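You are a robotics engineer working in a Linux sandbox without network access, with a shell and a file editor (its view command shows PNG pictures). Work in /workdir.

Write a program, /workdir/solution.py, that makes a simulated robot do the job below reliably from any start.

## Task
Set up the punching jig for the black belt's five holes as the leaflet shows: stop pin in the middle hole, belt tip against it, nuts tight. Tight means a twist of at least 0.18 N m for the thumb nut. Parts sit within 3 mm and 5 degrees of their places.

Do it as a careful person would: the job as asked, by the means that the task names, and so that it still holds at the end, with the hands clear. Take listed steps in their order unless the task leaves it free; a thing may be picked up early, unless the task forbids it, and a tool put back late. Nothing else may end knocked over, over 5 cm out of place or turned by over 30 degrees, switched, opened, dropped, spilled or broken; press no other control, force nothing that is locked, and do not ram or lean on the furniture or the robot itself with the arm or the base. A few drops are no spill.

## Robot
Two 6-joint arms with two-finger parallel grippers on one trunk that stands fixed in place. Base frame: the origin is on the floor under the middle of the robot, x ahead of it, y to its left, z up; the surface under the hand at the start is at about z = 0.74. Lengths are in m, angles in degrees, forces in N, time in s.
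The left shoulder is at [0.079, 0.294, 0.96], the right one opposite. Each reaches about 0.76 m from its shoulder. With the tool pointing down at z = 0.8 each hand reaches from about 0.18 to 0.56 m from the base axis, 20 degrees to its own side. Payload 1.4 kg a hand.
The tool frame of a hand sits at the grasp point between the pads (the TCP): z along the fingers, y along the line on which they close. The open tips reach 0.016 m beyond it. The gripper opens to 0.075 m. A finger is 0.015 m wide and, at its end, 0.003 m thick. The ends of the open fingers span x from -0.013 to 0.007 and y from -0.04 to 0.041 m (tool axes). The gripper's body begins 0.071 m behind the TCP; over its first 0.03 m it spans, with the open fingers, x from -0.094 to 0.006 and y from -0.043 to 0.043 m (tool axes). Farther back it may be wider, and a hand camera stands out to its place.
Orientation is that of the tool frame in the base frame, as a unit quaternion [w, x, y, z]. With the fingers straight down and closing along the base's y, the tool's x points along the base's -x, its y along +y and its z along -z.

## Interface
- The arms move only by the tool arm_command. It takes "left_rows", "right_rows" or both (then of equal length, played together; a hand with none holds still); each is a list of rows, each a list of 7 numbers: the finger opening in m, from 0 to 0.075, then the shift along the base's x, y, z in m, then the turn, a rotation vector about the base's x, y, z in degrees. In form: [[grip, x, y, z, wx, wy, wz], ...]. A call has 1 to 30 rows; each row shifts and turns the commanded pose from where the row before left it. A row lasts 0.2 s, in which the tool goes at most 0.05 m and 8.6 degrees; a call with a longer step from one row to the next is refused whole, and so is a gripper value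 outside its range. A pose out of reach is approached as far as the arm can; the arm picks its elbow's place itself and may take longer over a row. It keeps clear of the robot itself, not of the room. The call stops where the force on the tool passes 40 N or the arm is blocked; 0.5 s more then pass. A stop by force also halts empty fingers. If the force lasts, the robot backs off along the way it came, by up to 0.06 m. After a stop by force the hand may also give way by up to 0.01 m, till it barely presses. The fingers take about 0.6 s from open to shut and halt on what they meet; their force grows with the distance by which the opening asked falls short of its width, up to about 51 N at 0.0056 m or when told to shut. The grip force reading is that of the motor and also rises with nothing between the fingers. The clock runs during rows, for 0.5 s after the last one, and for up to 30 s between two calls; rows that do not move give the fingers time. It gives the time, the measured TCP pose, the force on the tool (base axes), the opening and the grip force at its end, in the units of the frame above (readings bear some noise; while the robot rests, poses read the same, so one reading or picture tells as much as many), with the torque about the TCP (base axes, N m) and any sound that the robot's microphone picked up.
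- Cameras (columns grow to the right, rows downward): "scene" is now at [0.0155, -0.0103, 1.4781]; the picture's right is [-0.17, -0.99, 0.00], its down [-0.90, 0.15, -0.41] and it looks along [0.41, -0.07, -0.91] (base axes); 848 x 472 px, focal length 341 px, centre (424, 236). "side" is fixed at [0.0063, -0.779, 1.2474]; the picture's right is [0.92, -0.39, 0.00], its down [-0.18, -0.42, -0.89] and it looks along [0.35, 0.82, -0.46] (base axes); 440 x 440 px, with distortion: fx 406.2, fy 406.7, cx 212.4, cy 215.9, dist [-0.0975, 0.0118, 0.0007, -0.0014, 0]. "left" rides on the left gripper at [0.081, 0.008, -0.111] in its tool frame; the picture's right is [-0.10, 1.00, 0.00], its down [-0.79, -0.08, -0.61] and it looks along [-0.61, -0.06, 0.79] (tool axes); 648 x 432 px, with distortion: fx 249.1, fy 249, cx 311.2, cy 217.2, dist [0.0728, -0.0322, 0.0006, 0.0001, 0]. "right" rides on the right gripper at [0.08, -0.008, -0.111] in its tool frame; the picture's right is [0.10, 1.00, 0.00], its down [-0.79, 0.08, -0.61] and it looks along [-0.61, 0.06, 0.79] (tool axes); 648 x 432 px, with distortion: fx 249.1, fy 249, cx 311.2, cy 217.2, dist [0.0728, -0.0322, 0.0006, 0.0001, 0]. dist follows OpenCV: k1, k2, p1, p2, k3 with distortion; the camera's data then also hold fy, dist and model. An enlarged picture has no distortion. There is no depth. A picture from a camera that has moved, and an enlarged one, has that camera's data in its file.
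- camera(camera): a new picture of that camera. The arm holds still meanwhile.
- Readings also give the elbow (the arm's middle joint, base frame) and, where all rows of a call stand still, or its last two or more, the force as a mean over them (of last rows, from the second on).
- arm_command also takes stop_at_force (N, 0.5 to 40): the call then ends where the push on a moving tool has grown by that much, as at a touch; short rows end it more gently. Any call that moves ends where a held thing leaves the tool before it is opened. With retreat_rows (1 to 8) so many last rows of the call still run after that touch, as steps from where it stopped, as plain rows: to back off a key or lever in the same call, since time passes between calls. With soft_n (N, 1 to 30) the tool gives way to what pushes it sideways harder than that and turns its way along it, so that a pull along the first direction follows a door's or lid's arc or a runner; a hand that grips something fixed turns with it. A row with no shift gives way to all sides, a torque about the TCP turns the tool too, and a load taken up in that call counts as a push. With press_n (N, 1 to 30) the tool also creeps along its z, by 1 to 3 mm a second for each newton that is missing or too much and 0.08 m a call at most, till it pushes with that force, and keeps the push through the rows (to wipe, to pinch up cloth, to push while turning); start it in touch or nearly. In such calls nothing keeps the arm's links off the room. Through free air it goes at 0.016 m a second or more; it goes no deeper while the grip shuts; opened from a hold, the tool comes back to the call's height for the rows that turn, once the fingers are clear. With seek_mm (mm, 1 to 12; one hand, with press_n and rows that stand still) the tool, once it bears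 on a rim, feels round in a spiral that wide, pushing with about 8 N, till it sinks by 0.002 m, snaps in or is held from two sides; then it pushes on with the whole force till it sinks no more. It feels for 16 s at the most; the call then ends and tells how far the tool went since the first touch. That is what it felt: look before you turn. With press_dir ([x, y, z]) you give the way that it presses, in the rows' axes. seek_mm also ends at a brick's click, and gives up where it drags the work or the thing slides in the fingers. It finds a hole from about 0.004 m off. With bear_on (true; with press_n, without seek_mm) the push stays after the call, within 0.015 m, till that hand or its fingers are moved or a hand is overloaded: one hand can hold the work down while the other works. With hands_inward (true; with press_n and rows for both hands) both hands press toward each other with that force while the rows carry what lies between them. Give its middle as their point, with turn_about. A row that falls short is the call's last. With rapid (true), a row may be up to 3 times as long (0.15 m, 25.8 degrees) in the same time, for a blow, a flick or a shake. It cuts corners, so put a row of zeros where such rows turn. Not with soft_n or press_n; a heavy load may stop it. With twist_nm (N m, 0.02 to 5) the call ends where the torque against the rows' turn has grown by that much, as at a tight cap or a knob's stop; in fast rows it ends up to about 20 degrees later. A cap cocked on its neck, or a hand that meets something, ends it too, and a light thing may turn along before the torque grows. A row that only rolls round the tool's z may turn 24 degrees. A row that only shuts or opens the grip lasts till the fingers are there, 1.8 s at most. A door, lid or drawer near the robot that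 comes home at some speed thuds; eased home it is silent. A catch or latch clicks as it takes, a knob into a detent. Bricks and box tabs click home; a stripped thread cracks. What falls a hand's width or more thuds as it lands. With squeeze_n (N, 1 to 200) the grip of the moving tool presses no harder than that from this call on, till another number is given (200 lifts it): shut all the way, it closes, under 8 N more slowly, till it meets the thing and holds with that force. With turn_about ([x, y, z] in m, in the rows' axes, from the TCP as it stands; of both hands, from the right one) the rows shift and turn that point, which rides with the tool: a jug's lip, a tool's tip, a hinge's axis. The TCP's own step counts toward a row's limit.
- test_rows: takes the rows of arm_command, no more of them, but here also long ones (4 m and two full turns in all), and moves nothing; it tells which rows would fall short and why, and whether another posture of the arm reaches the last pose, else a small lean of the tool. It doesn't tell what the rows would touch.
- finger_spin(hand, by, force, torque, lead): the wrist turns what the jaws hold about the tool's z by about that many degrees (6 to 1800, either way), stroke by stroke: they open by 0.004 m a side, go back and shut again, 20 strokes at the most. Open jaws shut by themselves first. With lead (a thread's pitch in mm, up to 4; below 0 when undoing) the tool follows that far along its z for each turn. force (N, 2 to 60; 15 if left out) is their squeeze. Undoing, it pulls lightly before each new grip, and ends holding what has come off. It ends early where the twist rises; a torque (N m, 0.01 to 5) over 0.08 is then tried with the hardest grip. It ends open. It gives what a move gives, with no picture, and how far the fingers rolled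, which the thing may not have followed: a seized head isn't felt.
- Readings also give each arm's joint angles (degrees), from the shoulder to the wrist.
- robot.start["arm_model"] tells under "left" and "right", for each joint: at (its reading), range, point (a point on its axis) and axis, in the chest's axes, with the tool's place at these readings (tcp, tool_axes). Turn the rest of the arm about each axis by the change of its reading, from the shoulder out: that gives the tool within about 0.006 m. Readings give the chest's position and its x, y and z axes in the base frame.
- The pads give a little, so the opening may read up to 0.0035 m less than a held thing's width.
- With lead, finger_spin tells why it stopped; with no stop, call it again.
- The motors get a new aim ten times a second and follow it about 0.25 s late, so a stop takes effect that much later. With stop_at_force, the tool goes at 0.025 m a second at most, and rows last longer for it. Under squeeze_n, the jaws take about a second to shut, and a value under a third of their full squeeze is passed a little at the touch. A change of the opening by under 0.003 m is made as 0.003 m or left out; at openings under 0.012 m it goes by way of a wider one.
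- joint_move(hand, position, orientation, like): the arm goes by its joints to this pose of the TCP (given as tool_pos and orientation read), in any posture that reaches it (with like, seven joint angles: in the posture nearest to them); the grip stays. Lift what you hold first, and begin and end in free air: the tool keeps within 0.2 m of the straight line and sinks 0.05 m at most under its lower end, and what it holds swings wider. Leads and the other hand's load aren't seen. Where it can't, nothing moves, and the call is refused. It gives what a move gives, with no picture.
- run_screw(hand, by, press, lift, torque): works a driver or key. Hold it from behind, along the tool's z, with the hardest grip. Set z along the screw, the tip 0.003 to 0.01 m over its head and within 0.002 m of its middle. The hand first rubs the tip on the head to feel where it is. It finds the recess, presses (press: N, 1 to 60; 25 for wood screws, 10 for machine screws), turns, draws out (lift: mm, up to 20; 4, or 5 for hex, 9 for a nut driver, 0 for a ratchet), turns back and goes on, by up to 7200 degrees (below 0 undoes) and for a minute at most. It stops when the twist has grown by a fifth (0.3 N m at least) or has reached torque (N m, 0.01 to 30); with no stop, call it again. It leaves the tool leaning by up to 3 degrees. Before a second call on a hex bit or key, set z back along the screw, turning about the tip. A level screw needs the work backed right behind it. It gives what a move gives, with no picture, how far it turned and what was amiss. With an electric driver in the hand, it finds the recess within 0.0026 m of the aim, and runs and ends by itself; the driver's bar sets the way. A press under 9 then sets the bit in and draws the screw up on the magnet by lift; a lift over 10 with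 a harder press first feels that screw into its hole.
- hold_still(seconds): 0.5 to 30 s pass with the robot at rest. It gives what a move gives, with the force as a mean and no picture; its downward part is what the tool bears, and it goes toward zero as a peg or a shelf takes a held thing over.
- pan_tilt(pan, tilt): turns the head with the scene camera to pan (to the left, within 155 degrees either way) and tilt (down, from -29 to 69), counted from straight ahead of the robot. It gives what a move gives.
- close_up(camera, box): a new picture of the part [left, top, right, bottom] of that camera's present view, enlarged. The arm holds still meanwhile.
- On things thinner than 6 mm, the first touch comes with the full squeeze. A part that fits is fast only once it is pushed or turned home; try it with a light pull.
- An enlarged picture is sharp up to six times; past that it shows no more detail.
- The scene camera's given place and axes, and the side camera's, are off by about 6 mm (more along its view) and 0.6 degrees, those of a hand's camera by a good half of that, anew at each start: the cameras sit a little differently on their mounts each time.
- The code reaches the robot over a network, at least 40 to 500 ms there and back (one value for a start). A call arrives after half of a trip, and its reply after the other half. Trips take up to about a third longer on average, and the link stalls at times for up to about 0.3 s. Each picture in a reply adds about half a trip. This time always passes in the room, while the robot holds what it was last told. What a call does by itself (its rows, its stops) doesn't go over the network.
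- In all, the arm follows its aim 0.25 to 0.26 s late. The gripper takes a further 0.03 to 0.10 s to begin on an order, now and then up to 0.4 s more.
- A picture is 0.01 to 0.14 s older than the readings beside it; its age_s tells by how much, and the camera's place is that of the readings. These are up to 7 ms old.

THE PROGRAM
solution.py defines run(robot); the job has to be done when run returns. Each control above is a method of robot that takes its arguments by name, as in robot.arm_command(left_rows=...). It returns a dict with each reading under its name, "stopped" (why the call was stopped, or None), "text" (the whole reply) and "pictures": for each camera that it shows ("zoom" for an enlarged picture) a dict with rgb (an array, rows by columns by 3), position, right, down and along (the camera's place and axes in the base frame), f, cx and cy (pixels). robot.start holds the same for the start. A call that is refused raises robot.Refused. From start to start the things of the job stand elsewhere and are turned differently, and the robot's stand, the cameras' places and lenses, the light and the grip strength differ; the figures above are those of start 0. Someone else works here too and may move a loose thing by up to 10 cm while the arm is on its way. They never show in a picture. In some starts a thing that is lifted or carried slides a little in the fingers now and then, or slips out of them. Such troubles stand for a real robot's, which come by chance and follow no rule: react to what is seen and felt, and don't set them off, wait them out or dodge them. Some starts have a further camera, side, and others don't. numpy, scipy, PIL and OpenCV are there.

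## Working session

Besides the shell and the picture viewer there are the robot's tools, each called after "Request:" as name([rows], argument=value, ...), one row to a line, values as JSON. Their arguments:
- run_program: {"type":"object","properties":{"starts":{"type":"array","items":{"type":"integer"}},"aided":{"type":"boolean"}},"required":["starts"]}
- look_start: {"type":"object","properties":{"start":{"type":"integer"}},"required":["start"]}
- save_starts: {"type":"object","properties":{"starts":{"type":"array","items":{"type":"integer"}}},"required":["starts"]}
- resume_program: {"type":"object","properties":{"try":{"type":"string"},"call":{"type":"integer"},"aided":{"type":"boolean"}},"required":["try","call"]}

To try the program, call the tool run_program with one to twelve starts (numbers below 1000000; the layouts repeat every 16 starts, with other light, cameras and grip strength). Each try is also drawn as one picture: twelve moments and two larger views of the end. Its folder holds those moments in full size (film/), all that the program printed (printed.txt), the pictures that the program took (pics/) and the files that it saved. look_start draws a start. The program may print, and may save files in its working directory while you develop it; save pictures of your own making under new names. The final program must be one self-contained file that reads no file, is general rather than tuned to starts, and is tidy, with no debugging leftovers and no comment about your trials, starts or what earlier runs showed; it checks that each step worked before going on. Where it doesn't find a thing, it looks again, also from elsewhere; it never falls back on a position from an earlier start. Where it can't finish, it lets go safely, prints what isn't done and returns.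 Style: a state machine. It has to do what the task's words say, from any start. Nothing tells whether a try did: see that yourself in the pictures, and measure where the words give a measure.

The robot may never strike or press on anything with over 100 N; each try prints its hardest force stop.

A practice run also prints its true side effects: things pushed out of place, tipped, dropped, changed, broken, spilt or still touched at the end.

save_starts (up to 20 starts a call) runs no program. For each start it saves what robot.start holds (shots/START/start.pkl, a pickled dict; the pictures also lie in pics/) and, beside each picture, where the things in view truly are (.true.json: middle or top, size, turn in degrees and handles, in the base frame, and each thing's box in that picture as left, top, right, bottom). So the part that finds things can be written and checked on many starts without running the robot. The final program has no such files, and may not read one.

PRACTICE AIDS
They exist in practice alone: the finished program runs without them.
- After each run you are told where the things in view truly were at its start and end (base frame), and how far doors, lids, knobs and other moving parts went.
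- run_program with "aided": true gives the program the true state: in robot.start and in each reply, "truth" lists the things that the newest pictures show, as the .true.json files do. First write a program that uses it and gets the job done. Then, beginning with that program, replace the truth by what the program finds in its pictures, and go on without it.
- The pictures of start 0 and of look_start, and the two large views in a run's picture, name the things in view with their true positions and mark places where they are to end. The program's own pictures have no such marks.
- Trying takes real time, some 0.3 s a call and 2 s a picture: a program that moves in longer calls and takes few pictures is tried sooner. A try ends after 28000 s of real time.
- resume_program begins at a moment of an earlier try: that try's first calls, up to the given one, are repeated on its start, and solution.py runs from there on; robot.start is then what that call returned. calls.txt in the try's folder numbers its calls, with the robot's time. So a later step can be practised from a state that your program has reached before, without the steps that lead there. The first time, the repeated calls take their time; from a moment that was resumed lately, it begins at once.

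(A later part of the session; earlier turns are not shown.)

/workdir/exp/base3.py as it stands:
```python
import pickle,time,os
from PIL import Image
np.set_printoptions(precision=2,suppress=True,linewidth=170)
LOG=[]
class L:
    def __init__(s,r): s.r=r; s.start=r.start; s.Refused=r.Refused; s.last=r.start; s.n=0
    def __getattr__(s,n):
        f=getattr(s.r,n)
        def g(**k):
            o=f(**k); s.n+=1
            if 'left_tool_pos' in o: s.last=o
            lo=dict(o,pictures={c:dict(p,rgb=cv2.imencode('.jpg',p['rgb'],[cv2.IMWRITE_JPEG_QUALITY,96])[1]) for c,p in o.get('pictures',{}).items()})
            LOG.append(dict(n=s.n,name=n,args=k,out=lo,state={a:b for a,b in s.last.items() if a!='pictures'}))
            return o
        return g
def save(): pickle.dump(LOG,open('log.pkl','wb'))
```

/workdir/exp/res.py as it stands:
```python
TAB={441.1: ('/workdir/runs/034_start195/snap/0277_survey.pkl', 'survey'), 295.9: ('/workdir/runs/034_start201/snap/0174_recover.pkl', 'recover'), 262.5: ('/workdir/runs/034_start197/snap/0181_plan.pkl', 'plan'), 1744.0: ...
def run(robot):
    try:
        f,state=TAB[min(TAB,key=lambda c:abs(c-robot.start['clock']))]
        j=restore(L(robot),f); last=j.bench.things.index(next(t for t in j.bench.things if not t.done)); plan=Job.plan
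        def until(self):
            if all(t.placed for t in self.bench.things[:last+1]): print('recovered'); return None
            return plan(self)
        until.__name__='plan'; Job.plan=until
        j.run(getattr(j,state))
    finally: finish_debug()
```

Request:
resume_program(try="034_start201", call=174)

```text
start 201: the program ran to its end; ended at 535 s after 140 calls; force stops 0; side effects: none; picture: runs/036_start201/film.png
truly, at the start (base frame, m): punching pad middle [0.45, 0.155, 0.745], turned -3.0 degrees; stop pin middle [0.279, -0.113, 0.754], turned 78.0 degrees; pointed belt blank middle [0.318, 0.041, 0.77], turned -81.0 degrees; punch guide middle [0.376, 0.304, 0.754], turned -100.0 degrees; drive punch middle [0.52, -0.233, 0.782], turned -90.0 degrees; drive punch middle [0.52, -0.269, 0.782], turned -90.0 degrees; drive punch middle [0.52, -0.305, 0.782], turned -90.0 degrees; drive punch middle [0.52, -0.341, 0.782], turned -90.0 degrees; drive punch middle [0.52, -0.377, 0.782], turned -90.0 degrees; striking bar middle [0.534, 0.256, 0.749], turned 61.0 degrees; thumb nut middle [0.312, -0.228, 0.747], turned -155.0 degrees; thumb nut middle [0.451, -0.333, 0.747], turned 5.0 degrees; leather washer middle [0.335, 0.433, 0.745], turned -90.0 degrees; leather washer middle [0.41, 0.433, 0.745], turned -90.0 degrees; brass pommel middle [0.485, 0.433, 0.749], turned -90.0 degrees; leather washer middle [0.335, 0.497, 0.745], turned -90.0 degrees
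truly, at the end (base frame, m): punching pad middle [0.446, -0.02, 0.755], turned -90.0 degrees; stop pin middle [0.445, 0.094, 0.765], turned -8.0 degrees; pointed belt blank middle [0.32, 0.037, 0.77], turned -82.0 degrees; punch guide middle [0.376, 0.304, 0.754], turned -100.0 degrees; drive punch middle [0.52, -0.233, 0.782], turned -90.0 degrees; drive punch middle [0.52, -0.269, 0.782], turned -90.0 degrees; drive punch middle [0.52, -0.305, 0.782], turned -90.0 degrees; drive punch middle [0.52, -0.341, 0.782], turned -90.0 degrees; drive punch middle [0.52, -0.377, 0.782], turned -90.0 degrees; striking bar middle [0.534, 0.256, 0.749], turned 61.0 degrees; thumb nut middle [0.312, -0.228, 0.747], turned -155.0 degrees; thumb nut middle [0.451, -0.333, 0.747], turned 5.0 degrees; brass buckle prong middle [0.332, -0.554, 0.751], turned to -0.0 degrees (shut 0.0, open 75.0); brass buckle middle [0.337, -0.598, 0.744], turned -84.0 degrees; leather washer middle [0.335, 0.561, 0.745], turned -90.0 degrees; leather washer middle [0.335, 0.497, 0.745], turned -90.0 degrees
truly, parts that move: brass buckle prong turns from 0 (shut) to 75 (open) degrees: -0 at the start, -0 to -0 on the way, -0 at the end
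recovered
```

Request:
resume_program(try="034_start197", call=181)

```text
start 197: the program ran to its end; ended at 400 s after 98 calls; force stops 0; side effects: none; picture: runs/037_start197/film.png
truly, at the start (base frame, m): punching pad middle [0.55, 0.32, 0.745], turned -20.0 degrees; stop pin middle [0.484, -0.214, 0.754], turned -52.0 degrees; pointed belt blank middle [0.242, -0.071, 0.77], turned -85.0 degrees; punch guide middle [0.33, 0.174, 0.754], turned 5.0 degrees; drive punch middle [0.47, -0.283, 0.782], turned -90.0 degrees; drive punch middle [0.47, -0.319, 0.782], turned -90.0 degrees; drive punch middle [0.47, -0.355, 0.782], turned -90.0 degrees; drive punch middle [0.47, -0.391, 0.782], turned -90.0 degrees; drive punch middle [0.47, -0.427, 0.782], turned -90.0 degrees; striking bar middle [0.481, 0.199, 0.749], turned 27.0 degrees; thumb nut middle [0.286, -0.261, 0.747], turned -145.0 degrees; thumb nut middle [0.403, -0.362, 0.747], turned -6.0 degrees; leather washer middle [0.285, 0.383, 0.745], turned -90.0 degrees; leather washer middle [0.36, 0.383, 0.745], turned -90.0 degrees; punching leaflet middle [0.632, -0.098, 0.873], turned -96.0 degrees; brass pommel middle [0.435, 0.383, 0.749], turned -90.0 degrees
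truly, at the end (base frame, m): punching pad middle [0.395, -0.071, 0.755], turned -90.0 degrees; stop pin middle [0.395, 0.044, 0.765], turned -6.0 degrees; pointed belt blank middle [0.242, -0.071, 0.77], turned -85.0 degrees; punch guide middle [0.33, 0.174, 0.754], turned 5.0 degrees; drive punch middle [0.47, -0.283, 0.782], turned -90.0 degrees; drive punch middle [0.47, -0.319, 0.782], turned -90.0 degrees; drive punch middle [0.47, -0.355, 0.782], turned -90.0 degrees; drive punch middle [0.47, -0.391, 0.782], turned -90.0 degrees; drive punch middle [0.47, -0.427, 0.782], turned -90.0 degrees; striking bar middle [0.481, 0.199, 0.749], turned 27.0 degrees; thumb nut middle [0.286, -0.261, 0.747], turned -145.0 degrees; thumb nut middle [0.403, -0.362, 0.747], turned -6.0 degrees; brass buckle prong middle [0.282, -0.604, 0.751], turned to -0.0 degrees (shut 0.0, open 75.0); leather washer middle [0.285, 0.575, 0.745], turned -90.0 degrees; leather washer middle [0.285, 0.511, 0.745], turned -90.0 degrees; brass buckle middle [0.287, -0.648, 0.744], turned -84.0 degrees
truly, parts that move: brass buckle prong turns from 0 (shut) to 75 (open) degrees: -0 at the start, -0 to -0 on the way, -0 at the end
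recovered
```

```bash
cd /workdir; awk '$1<=470' runs/035_start195/debug.txt | grep -v "step\|fit.* S \|settle\|== plan" | cut -c1-150 | head -40; grep -v "step\|fit.* S \|settle\|== plan" runs/036_start201/debug.txt | cut -c1-150 | head -24
```

```text
277 == survey guide t=441
285   guesses guide ['0.70@0.299,0.129', '0.70@0.446,-0.119'] -> None
290   guesses guide ['0.41@0.339,0.054', '0.41@0.339,0.054', '0.40@0.326,0.065', '0.39@0.338,0.056', '0.39@0.278,0.119'] -> [0.34 0.06 0.77]
290 == shove guide t=452
293   fit 19 H guide q0.99 159 [-2.12  0.33 -0.86 -0.03  0.01 -0.24]
305   lower -> -0.2 off [ 0.18  0.31 -0.23]
310 == survey guide t=504
317   guesses guide ['0.70@0.382,0.039', '0.70@0.446,-0.119'] -> [0.37 0.04 0.77]
317 == shove guide t=513
320   fit 26 H guide q0.99 123 [-1.74  0.53 -0.67 -0.07 -0.13 -0.22]
332   lower -> 0.5 off [0.15 0.16 0.52]
337 == survey guide t=558
345   guesses guide ['0.70@0.417,0.019', '0.70@0.446,-0.119'] -> None
350   guesses guide ['0.39@0.404,0.013', '0.39@0.404,0.013', '0.38@0.281,0.118', '0.37@0.412,0.022', '0.37@0.416,0.028'] -> [0.4  0.02 0.77]
350 == shove guide t=569
354   fit 39 H guide q0.89 126 [ 0.32  0.88 -3.01 -0.07  0.06  0.08]
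366   lower -> -0.1 off [-0.26  0.16 -0.13]
371 == survey guide t=620
378   guesses guide ['0.70@0.441,-0.013', '0.70@0.446,-0.119'] -> None
383   guesses guide ['0.40@0.403,0.016', '0.40@0.403,0.016', '0.38@0.281,0.118', '0.37@0.410,0.024', '0.37@0.410,0.024'] -> None
391   guesses guide ['0.50@0.140,-0.607', '0.50@0.133,-0.593', '0.46@0.143,-0.615', '0.46@0.141,-0.613', '0.45@0.129,0.568'] -> None
391 == scout guide t=632
396   fit 70 H guide q0.04 641 [-3.21  4.24  0.06 -0.02 -0.03  0.58]
397   fit 71 H guide q0.14 530 [ 0.54  2.38 -1.48  0.18 -0.01  1.08]
398   fit 72 H guide q0.56 148 [ 4.97  5.05 -0.29  0.13  0.17 -0.8 ]
399   fit 73 H guide q0.08 250 [-0.52 -3.08  1.32  0.   -0.01 -0.62]
400   fit 74 H guide q0.16 238 [-0.91 -0.76  0.23  0.02  0.01  1.84]
401   fit 75 H guide q0.08 482 [-4.95  0.67  0.71  0.05  0.05  0.86]
402   fit 76 H guide q0.97 133 [ 2.49  2.85  0.33  0.05 -0.22 -0.64]
402   guesses guide ['0.49@0.404,0.019', '0.49@0.409,0.025', '0.33@0.393,0.013', '0.33@0.184,-0.301', '0.32@0.193,-0.208'] -> [0.41 0.02 0.77]
402 == shove guide t=662
409   fit 77 H guide q0.98 123 [-2.62  0.75 -0.79 -0.08 -0.04 -0.06]
421   lower -> -0.7 off [-0.08 -0.14 -0.72]
426 == survey guide t=723
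433   guesses guide ['0.70@0.440,-0.010', '0.70@0.446,-0.119'] -> None
441   guesses guide ['0.40@0.398,0.004', '0.40@0.398,0.005', '0.38@0.281,0.118', '0.36@0.298,0.112', '0.36@0.285,0.119'] -> None
452   guesses guide ['0.49@0.133,-0.592', '0.49@0.140,-0.608', '0.46@0.141,-0.613', '0.46@0.143,-0.615', '0.45@0.129,0.568'] -> None
452 == scout guide t=734
457   fit 108 H guide q0.10 307 [ 0.25 -4.92  5.45 -0.13  0.17  3.11]
458   fit 109 H guide q0.20 676 [ 1.42 -0.14  1.19 -0.06  0.07  3.  ]
174 == recover stop pin t=297
174 == survey stop pin t=297
179   guesses stop pin ['0.70@0.327,-0.011', '0.70@0.443,0.097'] -> [ 0.33 -0.01  0.75]
179 == shove stop pin t=297
182   fit 8 H pin q0.77 208 [-3.3   0.2   1.06  0.02  0.35 -0.35]
182   fit 9 H pin q0.47 191 [ 5.32 -0.31  0.97  0.01  0.14  0.07]
196   lower -> -1.4 off [ 0.39 -1.19 -1.35]
201 == survey stop pin t=354
209   guesses stop pin ['0.70@0.350,0.034', '0.70@0.443,0.097'] -> None
210   guesses stop pin ['0.69@0.276,-0.110', '0.69@0.276,-0.111', '0.65@0.281,-0.112', '0.65@0.332,-0.011', '0.65@0.281,-0.112'] -> [ 0.33 -0.01  0.75
212    plan right tilt -100 pinch [ 0.  0. -3.] open 0.03 final False [56. 51. 84. 50. -8. 56.] [65. 61. 66. 62. -4. 25.]
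212 == approach stop pin t=366
217   fit 21 H pin q0.81 153 [-1.12 -1.72  1.05  0.33  0.13  0.17]
217   fit 22 H pin q0.51 130 [ 1.85 -9.   -0.6   0.13  0.05  0.02]
221   fit 23 H pin q0.82 164 [-0.7   0.2   0.18  0.31  0.13  0.12]
223 == grasp stop pin t=398
228   lower -> 0.1 off [-0.61 -0.17  0.13]
231   fit 24 H pin q0.77 234 [-0.51  1.53 -0.05  0.25  0.11 -0.16]
231    grip 0.0146 57.8 None Tz 0.04
231 == carry stop pin t=406
234 == insert stop pin t=410
245   lower -> 2.6 off [ 0.35 -0.91  2.81]
249   lower -> 1.6 off [-1.78  1.7   1.68]
249 == release stop pin t=442
```

```bash
cd /workdir && wc -l src/*.py && cat tools/build.sh && cat tools/multi.py && ls
```

```text
  236 src/a_geom.py
  159 src/b_parts.py
  331 src/c_vision.py
   75 src/d_kin.py
  266 src/e_arm.py
  259 src/f_bench.py
  256 src/g_plan.py
  481 src/h_job.py
 2063 total
cd /workdir; cat src/*.py exp/base3.py exp/debug.py exp/$1.py > solution.py; python -m py_compile solution.py
"""multi.py RUN:SNAP ... : debug build that resumes from whichever snapshot fits, and stops once the thing in hand is done"""
import sys,glob,pickle,os
tab={}
for a in sys.argv[1:]:
    run,snap=a.split(':'); f=glob.glob(f'/workdir/runs/{run}/snap/{snap}*')[0]; b=os.path.basename(f)
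    L=pickle.load(open(f'/workdir/runs/{run}/log.pkl','rb')); first=int(open(f'/workdir/runs/{run}/debug.txt').readline().split()[0])
    tab[float(L[int(b[:4])-1-first]['state']['clock'])]=(f,b[5:-4]); print(run,int(b[:4]),b[5:-4])
open('/workdir/exp/res.py','w').write(f'''TAB={tab!r}
def run(robot):
    try:
        f,state=TAB[min(TAB,key=lambda c:abs(c-robot.start['clock']))]
        j=restore(L(robot),f); last=j.bench.things.index(next(t for t in j.bench.things if not t.done)); plan=Job.plan
        def until(self):
            if all(t.placed for t in self.bench.things[:last+1]): print('recovered'); return None
            return plan(self)
        until.__name__='plan'; Job.plan=until
        j.run(getattr(j,state))
    finally: finish_debug()
''')
os.system('sh /workdir/tools/build.sh res')
__pycache__
debug.txt
exp
fits
pics
runs
shots
solution.py
src
start0
tools
```

```bash
cd /workdir && cat src/h_job.py
```

```text
# ---------------------------------------------------------------- the job

MOST_TROUBLES, MOST_TRIES = 40, 12
BELT_GAP = 6 * MM
AIMS = np.array([0, -1.2, 1.2]) * MM  # shifts along the camera's view for the attempts with one grasp
HEAD_POSES = ((0, 57), (-15, 57), (15, 57), (0, 50), (0, 64))


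def vantage(arm, point, relief, unlike=(), distance=0.12):
    """A pose from which the hand's camera sees the point, turned away from the poses in `unlike`."""
    options = []
    for yaw, tilt, lean in itertools.product(range(0, 360, 20), (-30, -15, 0, 15, 30), (-25, 0, 25)):
        T = pose(point) @ turn("z", yaw) @ DOWN @ turn("y", tilt) @ turn("x", lean) @ shift(-0.02, 0, -distance)
        eye = (T @ arm.nominal_seat)[:3, 3]
        if eye[0] > 0.24 and arm.margin(T) > 10 and arm.margin(raised(T, 0.03)) > 3 \
                and relief.room(arm.skin_at(T, OPEN_HAND), Relief.ROOMY) > 0.03:
            novelty = min([gap(T, other)[1] for other in unlike] + [85])
            effort = np.abs(joints_for(arm.side, T) - joints_for(arm.side, arm.tool)).max()
            options.append((novelty - 0.3 * (abs(tilt) + abs(lean)) - 0.05 * effort, T))
    if not options:
        raise Trouble(f"the {arm.side} arm can't look there")
    return max(options, key=lambda option: option[0])[1]


def level_like(T, like, kind):
    """The seen pose T, but tilted as `like` is and, for a round thing, turned about its axis as that is."""
    if kind.round and abs(like[2, 2]) > 0.9:
        return pose(T[:3, 3], like[:3, :3])
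    axis = 2 if kind.round else 0
    yaw = np.arctan2(T[1, axis], T[0, axis]) - np.arctan2(like[1, axis], like[0, axis])
    return pose(T[:3, 3], rotation(UP * yaw) @ like[:3, :3])


def depth_of(kind, T, tool):
    """How far the fingers reach down past the top of a thing at T."""
    return apply(T, kind.skin)[:, 2].max() - apply(tool, FINGER_SKIN)[:, 2].min()


def between_pads(held, grip, pivoted=True):
    """The thing's pose in the tool's frame once the pads have centred and squared it."""
    step = step_of(pose(-PINCH) @ held @ grip @ pose(PINCH)) * (1, 0, 1, 0, pivoted, 0)
    return pose(PINCH) @ nudge(step) @ pose(-PINCH) @ inv(grip)


class Job:
    """The state machine: each state does its step and returns the next state."""

    def __init__(self, robot):
        self.link = Link(robot)
        self.arms = [Arm(self.link, side) for side in ("left", "right")]
        self.bench = Bench(self.link)
        self.arm = self.thing = self.transfer = self.relief = None
        self.held = None  # the carried thing's pose in the tool's frame
        self.ring = None  # the tool's poses in a stroke round a nut
        self.lost_at = None  # where the hand was at the last trouble
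        self.misses = 0  # failed attempts to put the carried thing in its place
        self.strokes = 0
        self.troubles = 0

    def run(self, state=None):
        state = state or self.prepare
        while state:
            try:
                state = state()
            except Exception as trouble:
                print(f"{state.__name__}: {trouble}")
                self.troubles += 1
                state = self.recover if self.troubles < MOST_TROUBLES + 4 else self.report

    # -- getting to know the bench and the arms

    def prepare(self):
        for arm in self.arms:
            arm.move(swing(arm.side, arm.tool, arm.parking_pose()))
        pan, tilt = HEAD_POSES[self.troubles]
        self.link.call("pan_tilt", pan=pan, tilt=tilt)
        self.bench.find_jig()
        self.bench.find_furniture()
        self.bench.survey()
        return self.calibrate

    def calibrate(self):
        relief = self.bench.relief()
        for arm in self.arms:
            self.take_arm(arm)
            used, seats, jigs = [], 0, 0
            while len(used) < 8 and (jigs < 4 or seats < 2):
                used.append(vantage(arm, self.bench.jig[:3, 3], relief, used))
                travel(arm, used[-1], OPEN_HAND, relief)
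                seats += arm.learn_seat()
                jigs += self.sight_jig(arm, [arm.look(apply(self.bench.jig, JIG.skin))])
            if jigs < 4:
                raise Trouble(f"the {arm.side} hand's camera does not find the jig")
        return self.anchor

    def anchor(self):
        """The arms' readings tell better than the head's camera how far ahead of the trunk the bench is."""
        T = pose(self.bench.jig[:3, 3] + 0.08 * UP) @ DOWN
        ahead = np.mean([(arm.reading_at(T) - T)[0, 3] for arm in self.arms])
        self.bench.move_by(shift(ahead))
        for arm in self.arms:
            arm.error[STAND.start] += ahead / MM
        return self.survey

    def park(self, arm):
        if gap(arm.tool, arm.parking_pose())[0] > 0.03:
            travel(arm, arm.parking_pose(), hand_skin(arm.opening), self.bench.relief())

    def take_arm(self, arm):
        self.arm = arm
        for other in self.arms:
            if other is not arm:
                self.park(other)

    def sight_jig(self, arm, views):
        if self.held is None:
            others = self.bench.loose_bodies()
        else:
            others = self.bench.loose_bodies(self.thing) + [(self.thing.kind.solids, arm.tool @ self.held)]
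        return arm.learn_from(views, self.bench.assembly(), self.bench.jig, others + [arm.body])

    def view_of(self, T, mm):
        points = apply(T, self.thing.kind.skin)
        return self.arm.look(np.vstack([points + 2.5 * mm * MM, points - 2.5 * mm * MM]))

    def fit_thing(self, view, T, mm, degrees):
        others = self.bench.bodies(self.thing) + [self.arm.body]
        return fit([view], self.thing.kind.solids, T, world_spread(T, mm, degrees), others)

    def sight_thing(self, T, mm, degrees, least=SEEN):
        """Fit the thing, lying near T, in a picture of the hand's camera; None if it isn't there."""
        found = self.fit_thing(self.view_of(T, mm[0]), T, mm, degrees)
        return found.pose if found.quality > least else None

    def sight_loose(self, T):
        """The same for the first close look at a loose thing, which may be turned a little or lie end over."""
        kind, view = self.thing.kind, self.view_of(T, 6)
        standing = not on_its_side(T)
        for yaw in (0, -7, 7):
            guess = pose(T[:3, 3], rotation(UP * yaw * DEG) @ T[:3, :3])
            guesses = [guess] if standing or not kind.round else [guess, guess @ END_OVER]
            found = max((self.fit_thing(view, guess, (6, 6, 1.5), (0.6, 0.6, 5)) for guess in guesses),
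                        key=lambda found: found.quality)
            if found.quality > (SEEN if T[2, 2] > -0.5 else CONFIRMED):
                end_over = kind is NUT and standing and collar_up(view, found.pose) == (T[2, 2] > 0)
                return T @ END_OVER if end_over else found.pose
        return None

    def sight_held(self, views, mm, degrees):
        arm, kind = self.arm, self.thing.kind
        A = carry_step(inv(self.held) @ pose(PINCH))
        doubt = A @ spread(np.array([mm, 0.3, mm]), np.array([0.3, degrees, 0.3])) @ A.T
        found = fit(views, kind.solids, arm.tool @ self.held, doubt, self.bench.bodies(self.thing) + [arm.body])
        if found.quality > SEEN:
            self.held = inv(arm.tool) @ found.pose

    def survey(self):
        self.take_arm(None)
        self.bench.survey()
        return self.plan

    def scout(self):
        """Look with the hands' cameras where the thing was lost, along the trunk and round the jig."""
        thing, bench = self.thing, self.bench
        spots = [] if thing.last_pose is None else [thing.last_pose[:2, 3], self.lost_at]
        spots += [(0.19, y) for y in (-0.22, -0.42, -0.02, 0.2, 0.42)]
        spots += [bench.jig[:2, 3] + (x, y) for x in (0.08, -0.08) for y in (-0.32, -0.1, 0.12, 0.32)]
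        for x, y in spots:
            arm = self.arms[int(y < 0)]
            self.take_arm(arm)
            try:
                T = vantage(arm, (x, y, TABLE), self.relief, distance=0.17)
            except Trouble:
                continue
            travel(arm, T, OPEN_HAND, self.relief)
            view = arm.look([(x + a, y + b, TABLE) for a in (-0.2, 0.2) for b in (-0.25, 0.25)])
            seen = bench.find(thing.kind, [view], arm.look, [arm.body])
            if seen is not None:
                thing.pose = at_rest(thing.kind, seen)
                return self.plan
        bench.mistakes.clear()
        raise Trouble(f"the {thing.kind.name} is not to be seen")

    # -- fetching a thing

    def plan(self):
        self.thing = next((thing for thing in self.bench.things if not thing.done), None)
        if self.thing is None or self.given_up():
            return self.report
        self.transfer, self.relief = None, self.bench.relief(self.thing)
        if self.thing.pose is None:
            return self.scout
        if self.thing.placed:
            return self.reach_nut
        self.transfer = plan_transfer(self.arms, self.thing, self.bench.goal(self.thing), self.relief)
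        if self.transfer is None:
            for arm in self.arms:
                arm.failures.clear()
            self.bench.mistakes.append((self.thing.kind, self.thing.pose))
            return self.shove
        arm = self.transfer.arm
        for T in (self.transfer.source, self.transfer.target):
            if not arm.allows(T @ self.transfer.grip):
                arm.failures += [shift(-0.01) @ T @ self.transfer.grip] * 2  # a little further ahead may still do
                return self.plan
        self.take_arm(arm)
        return self.approach

    def shove(self):
        """Look closely at a thing that no grip can get at, and push it free with shut fingers."""
        thing, crowded = self.thing, self.bench.relief()
        self.take_arm(self.arms[int(thing.pose[1, 3] < 0)])
        travel(self.arm, vantage(self.arm, thing.pose[:3, 3], crowded), OPEN_HAND, crowded)
        seen = self.sight_loose(thing.pose)
        if seen is None:
            raise Trouble(f"the {thing.kind.name} is not where it was")
        thing.pose, crowded = seen, self.bench.relief()
        arm, start, end = plan_shove(self.arms, thing, self.relief, crowded)
        thing.shoves.append(start)
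        self.take_arm(arm)
        arm.set_grip(0, squeeze_n=10)
        travel(arm, raised(start, HOVER), SHUT_HAND, crowded)
        if arm.lower(start) > 3 * MM:
            raise Trouble(f"the fingers can't get down beside the {thing.kind.name}")
        arm.drive([arm.tool, end], 4 * MM, stop_at_force=20)
        arm.move([blend(arm.tool, start, 0.15)])
        self.withdraw()
        thing.pose, thing.tries = (end @ inv(start)) @ thing.pose, thing.tries + 1
        thing.lose()
        return self.survey

    def approach(self):
        arm, thing, transfer = self.arm, self.thing, self.transfer
        source = transfer.source
        low = depth_of(thing.kind, source, source @ transfer.grip) + 6 * MM
        arm.grip = FULL_OPENING
        travel(arm, hovering(source @ transfer.grip, low + 0.035), OPEN_HAND, self.bench.relief())
        seen = self.sight_loose(source)
        if seen is not None and gap(seen, source)[1] > 90:
            thing.pose, thing.tries = at_rest(thing.kind, seen), thing.tries + 1
            return self.plan
        if seen is not None:
            source = level_like(seen, source, thing.kind)
            arm.set_grip(transfer.opening)
            arm.settle(raised(source @ transfer.grip, low))
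            seen = self.sight_thing(source, (1.5, 1.5, 1), (0.5, 0.5, 1.5), CONFIRMED)
        if seen is None:
            self.bench.mistakes.append((thing.kind, source))
            raise Trouble(f"the {thing.kind.name} is not where it was")
        thing.pose = level_like(seen, source, thing.kind)
        arm.settle(raised(thing.pose @ transfer.grip, low))
        return self.grasp

    def gripping(self):
        return self.arm.grip == 0 and -4.5 * MM < self.arm.opening - self.thing.kind.width < 2.5 * MM

    def shut(self):
        self.arm.set_grip(0, squeeze_n=self.thing.kind.squeeze)
        if not self.gripping():
            raise Trouble(f"the {self.thing.kind.name} is not between the fingers")

    def grasp(self):
        arm, thing, kind = self.arm, self.thing, self.thing.kind
        T = thing.pose @ self.transfer.grip
        short = max(arm.lower(T), 0)
        if short > np.clip(0.6 * depth_of(kind, thing.pose, T), 3 * MM, 6 * MM):
            raise Trouble(f"the fingers can't get down to the {kind.name}")
        self.shut()
        self.held, self.misses = between_pads(inv(arm.tool) @ raised(thing.pose, short), self.transfer.grip), 0
        if kind is BELT and gap(thing.pose, self.bench.goal(thing))[0] < 2 * BELT_GAP:
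            return self.slide
        lifted = raised(arm.tool, HOVER)
        arm.move([lifted, off_trunk(apply(thing.pose, kind.skin)) @ lifted], 0.012)
        self.sight_held([arm.look(apply(arm.tool @ self.held, kind.skin))], 1.5, 1.5)
        return self.carry

    # -- putting it in place

    def tool_for(self, height):
        """The tool's pose that holds the thing that high over its target."""
        target, held = raised(self.transfer.target, height), self.held
        if self.thing.kind is BELT and self.transfer.final:  # it goes down short of the pin, and the bed levels it
            target, held = target @ shift(BELT_GAP), between_pads(held, self.transfer.grip, pivoted=False)
        T = target @ inv(held)
        return pose(AIMS[self.misses % len(AIMS)] * unit(np.cross(UP, T[:3, 1]))) @ T

    def carry(self):
        arm, kind = self.arm, self.thing.kind
        skin = np.vstack([hand_skin(kind.width), apply(self.held, kind.skin)])
        travel(arm, self.tool_for(kind.entry + 0.015), skin, self.relief)
        return self.align if self.transfer.final else self.insert

    def align(self):
        arm, kind = self.arm, self.thing.kind
        for k in range(4):
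            near = apply(self.transfer.target, [(a * 0.07, b * 0.05, 0) for a in SIGNS for b in SIGNS])
            views = [arm.look(near), arm.look(apply(arm.tool @ self.held, kind.skin) - (0, 0, 0.004), 4)]
            self.sight_jig(arm, views)
            self.sight_held(views, *((0.7, 0.7) if k else (3, 4)))
            hover = self.tool_for(kind.entry + 4 * MM)
            if norm((hover - arm.tool)[:3, 3] * (1, 1, 0.3)) < MM and gap(hover, arm.tool)[1] < 0.8:
                break
            arm.settle(hover, length=0.008)
        return self.insert

    def insert(self):
        arm, kind, final = self.arm, self.thing.kind, self.transfer.final
        rest = THREAD_LENGTH * MM if kind is NUT and final else 0
        seat = self.tool_for(rest)
        height = arm.lower(seat, (kind.entry - rest) * (final or kind.round), -4 * MM)
        if height > 2.5 * MM and kind is not BELT:
            arm.seek()
            height = arm.lower(seat, np.inf, -4 * MM)
        if height > 2.5 * MM and not self.given_up():
            raise Trouble(f"the {kind.name} does not go down into its place")
        return {BELT: self.slide, NUT: self.start_thread}.get(kind, self.release) if final else self.release

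    def slide(self):
        """Let the belt come to lie flat, take it again and push its tip up to the stop pin."""
        self.arm.set_grip(BELT.width + LETTING_GO)
        self.shut()
        if not self.arm.feel(-self.bench.jig[:3, 0], BELT_GAP + 10 * MM, 4 * MM):
            raise Trouble("the belt's tip does not meet the stop pin")
        return self.release

    def round_stud(self, degrees):
        """The tool's pose, turned clockwise round the nut's stud."""
        axis = pose(self.bench.goal(self.thing)[:3, 3])
        return axis @ turn("z", -degrees) @ inv(axis) @ self.arm.tool

    def start_thread(self):
        """Give the nut its first turn under a light press, and try it with a light pull."""
        self.arm.move([raised(self.round_stud(FIRST_TURN * k / 5), -MM) for k in range(1, 6)])
        if not (self.gripping() and self.arm.feel(UP, 4 * MM, 7 * MM)):
            raise Trouble("the thumb nut does not catch the thread")
        return self.release

    def withdraw(self):
        self.arm.set_grip(min(self.thing.kind.width, self.arm.opening + 3 * MM) + LETTING_GO)
        self.held = None
        self.arm.move([self.arm.within_reach(over(self.arm.tool, HOVER)) for over in (raised, hovering)], 0.012)
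        self.arm.set_grip(FULL_OPENING)

    def release(self):
        thing = self.thing
        thing.pose = self.arm.tool @ self.held
        self.withdraw()
        if self.transfer.final:
            return self.check
        thing.pose, thing.tries = at_rest(thing.kind, self.transfer.target, SETTLES + 1), thing.tries + 1
        return self.survey

    def sits_right(self, goal):
        arm, thing, kind = self.arm, self.thing, self.thing.kind
        self.sight_jig(arm, [arm.look(apply(self.bench.jig, JIG.skin))])
        seen = self.sight_thing(goal, (1.5, 1.5, 1.5), (1, 1, 1))
        if seen is None:
            return False
        ray = unit(apply(seen, kind.pinches[0]) - arm.camera[:3, 3])  # the camera is least sure of the distance
        seen = pose(ray * np.clip((goal - seen)[2, 3] / ray[2], -3 * MM, 3 * MM)) @ seen
        thing.pose = level_like(seen, goal, kind)
        return gap(thing.pose, goal)[0] < 2.5 * MM and gap(thing.pose, goal)[1] < 3

    def check(self):
        """Look at the thing in its place, if need be also from another side."""
        arm, thing = self.arm, self.thing
        goal = raised(self.bench.goal(thing), THREAD_LENGTH * MM * (thing.kind is NUT))
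        if not self.sits_right(goal):
            relief = self.bench.relief()
            travel(arm, vantage(arm, apply(goal, thing.kind.pinches[0]), relief, [arm.tool], 0.08), OPEN_HAND, relief)
            if not self.sits_right(goal):
                raise Trouble(f"the {thing.kind.name} does not sit right")
        thing.placed = True
        return self.plan if thing.kind is NUT else self.survey

    # -- screwing a nut down

    def nut_height(self):
        return max(self.thing.pose[2, 3] - self.bench.goal(self.thing)[2, 3], 0)

    def sight_nut(self):
        goal = self.bench.goal(self.thing)
        seen = self.sight_thing(self.thing.pose, (1, 1, 1.5), (1, 1, 1))
        if seen is not None:
            self.thing.pose = raised(goal, seen[2, 3] - goal[2, 3])

    def reach_nut(self):
        arm, self.ring = plan_strokes(self.arms, self.bench.goal(self.thing), self.relief)
        self.take_arm(arm)
        self.strokes = 0
        arm.grip = NUT_OPENING
        travel(arm, raised(self.ring[0], 0.04), hand_skin(NUT_OPENING), self.bench.relief())
        self.sight_jig(arm, [arm.look(apply(self.bench.jig, JIG.skin))])
        arm.settle(raised(self.ring[0], 0.028))
        if arm.lower(raised(self.ring[0], self.nut_height())) > 3 * MM:
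            raise Trouble("the fingers can't get down to the thumb nut")
        return self.stroke

    def ring_place(self):
        return int(np.argmin([gap(T, self.arm.tool)[1] for T in self.ring]))

    def stroke(self):
        """One clockwise stroke; it ends early where the nut comes to bear."""
        arm, nut = self.arm, self.thing
        self.strokes += 1
        self.shut()
        height, lead = self.nut_height(), THREAD_PITCH * MM * RING_STEP / 360
        path = [raised(T, max(height - k * lead, 0)) for k, T in enumerate(self.ring)]
        stopped = arm.drive(path, twist_nm=0.2)
        nut.pose = raised(nut.pose, path[self.ring_place()][2, 3] - path[0][2, 3])
        return self.tighten if stopped else self.regrip

    def regrip(self):
        arm = self.arm
        if self.strokes * len(self.ring) * RING_STEP > 360 * 2 * THREAD_LENGTH / THREAD_PITCH:
            raise Trouble("the thumb nut does not come tight")
        arm.set_grip(NUT_OPENING)
        arm.move([raised(T, self.nut_height()) for T in self.ring[self.ring_place()::-1]])
        if self.strokes % 4 == 0:
            self.sight_nut()
        arm.settle(raised(self.ring[0], self.nut_height()), MM)
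        return self.stroke

    def tighten(self):
        """Turn on by small steps, reading the twist."""
        arm, nut = self.arm, self.thing
        twists = [0.0]
        while len(twists) < 20 and self.ring_place() < len(self.ring) - 1 and min(twists[-2:]) < TIGHT:
            arm.step(self.round_stud(2))
            lever = (arm.tool - self.bench.goal(nut))[:3, 3]
            twists.append((arm.read("torque") + np.cross(lever, arm.read("ft_force")))[2] - IDLE_TWIST)
        nut.twist = max(map(min, twists, twists[1:]), default=0.0)
        if not nut.done or (nut.twist < TIGHT and len(twists) < 20):
            return self.regrip
        arm.step(self.round_stud(-2))
        self.withdraw()
        self.sight_jig(arm, [arm.look(apply(self.bench.jig, JIG.skin))])
        self.sight_nut()
        if self.nut_height() > 2.5 * MM:
            nut.twist = 0.0
            raise Trouble("the thumb nut binds before it is down")
        return self.survey

    # -- troubles and the end

    def given_up(self):
        return self.troubles >= MOST_TROUBLES or (self.thing is not None and self.thing.tries >= MOST_TRIES)

    def recover(self):
        """Try again with the thing in the hand, put it back, or let go and look anew."""
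        arm, thing = self.arm, self.thing
        if thing is None:
            return self.prepare if self.troubles < len(HEAD_POSES) else self.report
        thing.tries += 1
        if self.held is not None and self.gripping():
            self.misses += 1
            if self.transfer.final and (self.misses >= len(AIMS) or self.given_up()):
                self.misses = 0
                arm.failures.append(self.transfer.target @ self.transfer.grip)
                self.transfer = self.transfer._replace(target=thing.pose, final=False)
            return self.carry
        if self.transfer is not None:
            self.transfer.arm.failures.append(self.transfer.source @ self.transfer.grip)
            self.transfer = None
        if arm is not None:
            self.lost_at = arm.tool[:2, 3]
            self.withdraw()
        if not thing.placed:
            thing.lose()
        return self.survey

    def report(self):
        for thing in self.bench.things:
            if not thing.done:
                print(f"not done: {'tightening' if thing.placed else 'placing'} the {thing.kind.name}")


def run(robot):
    Job(robot).run()
```

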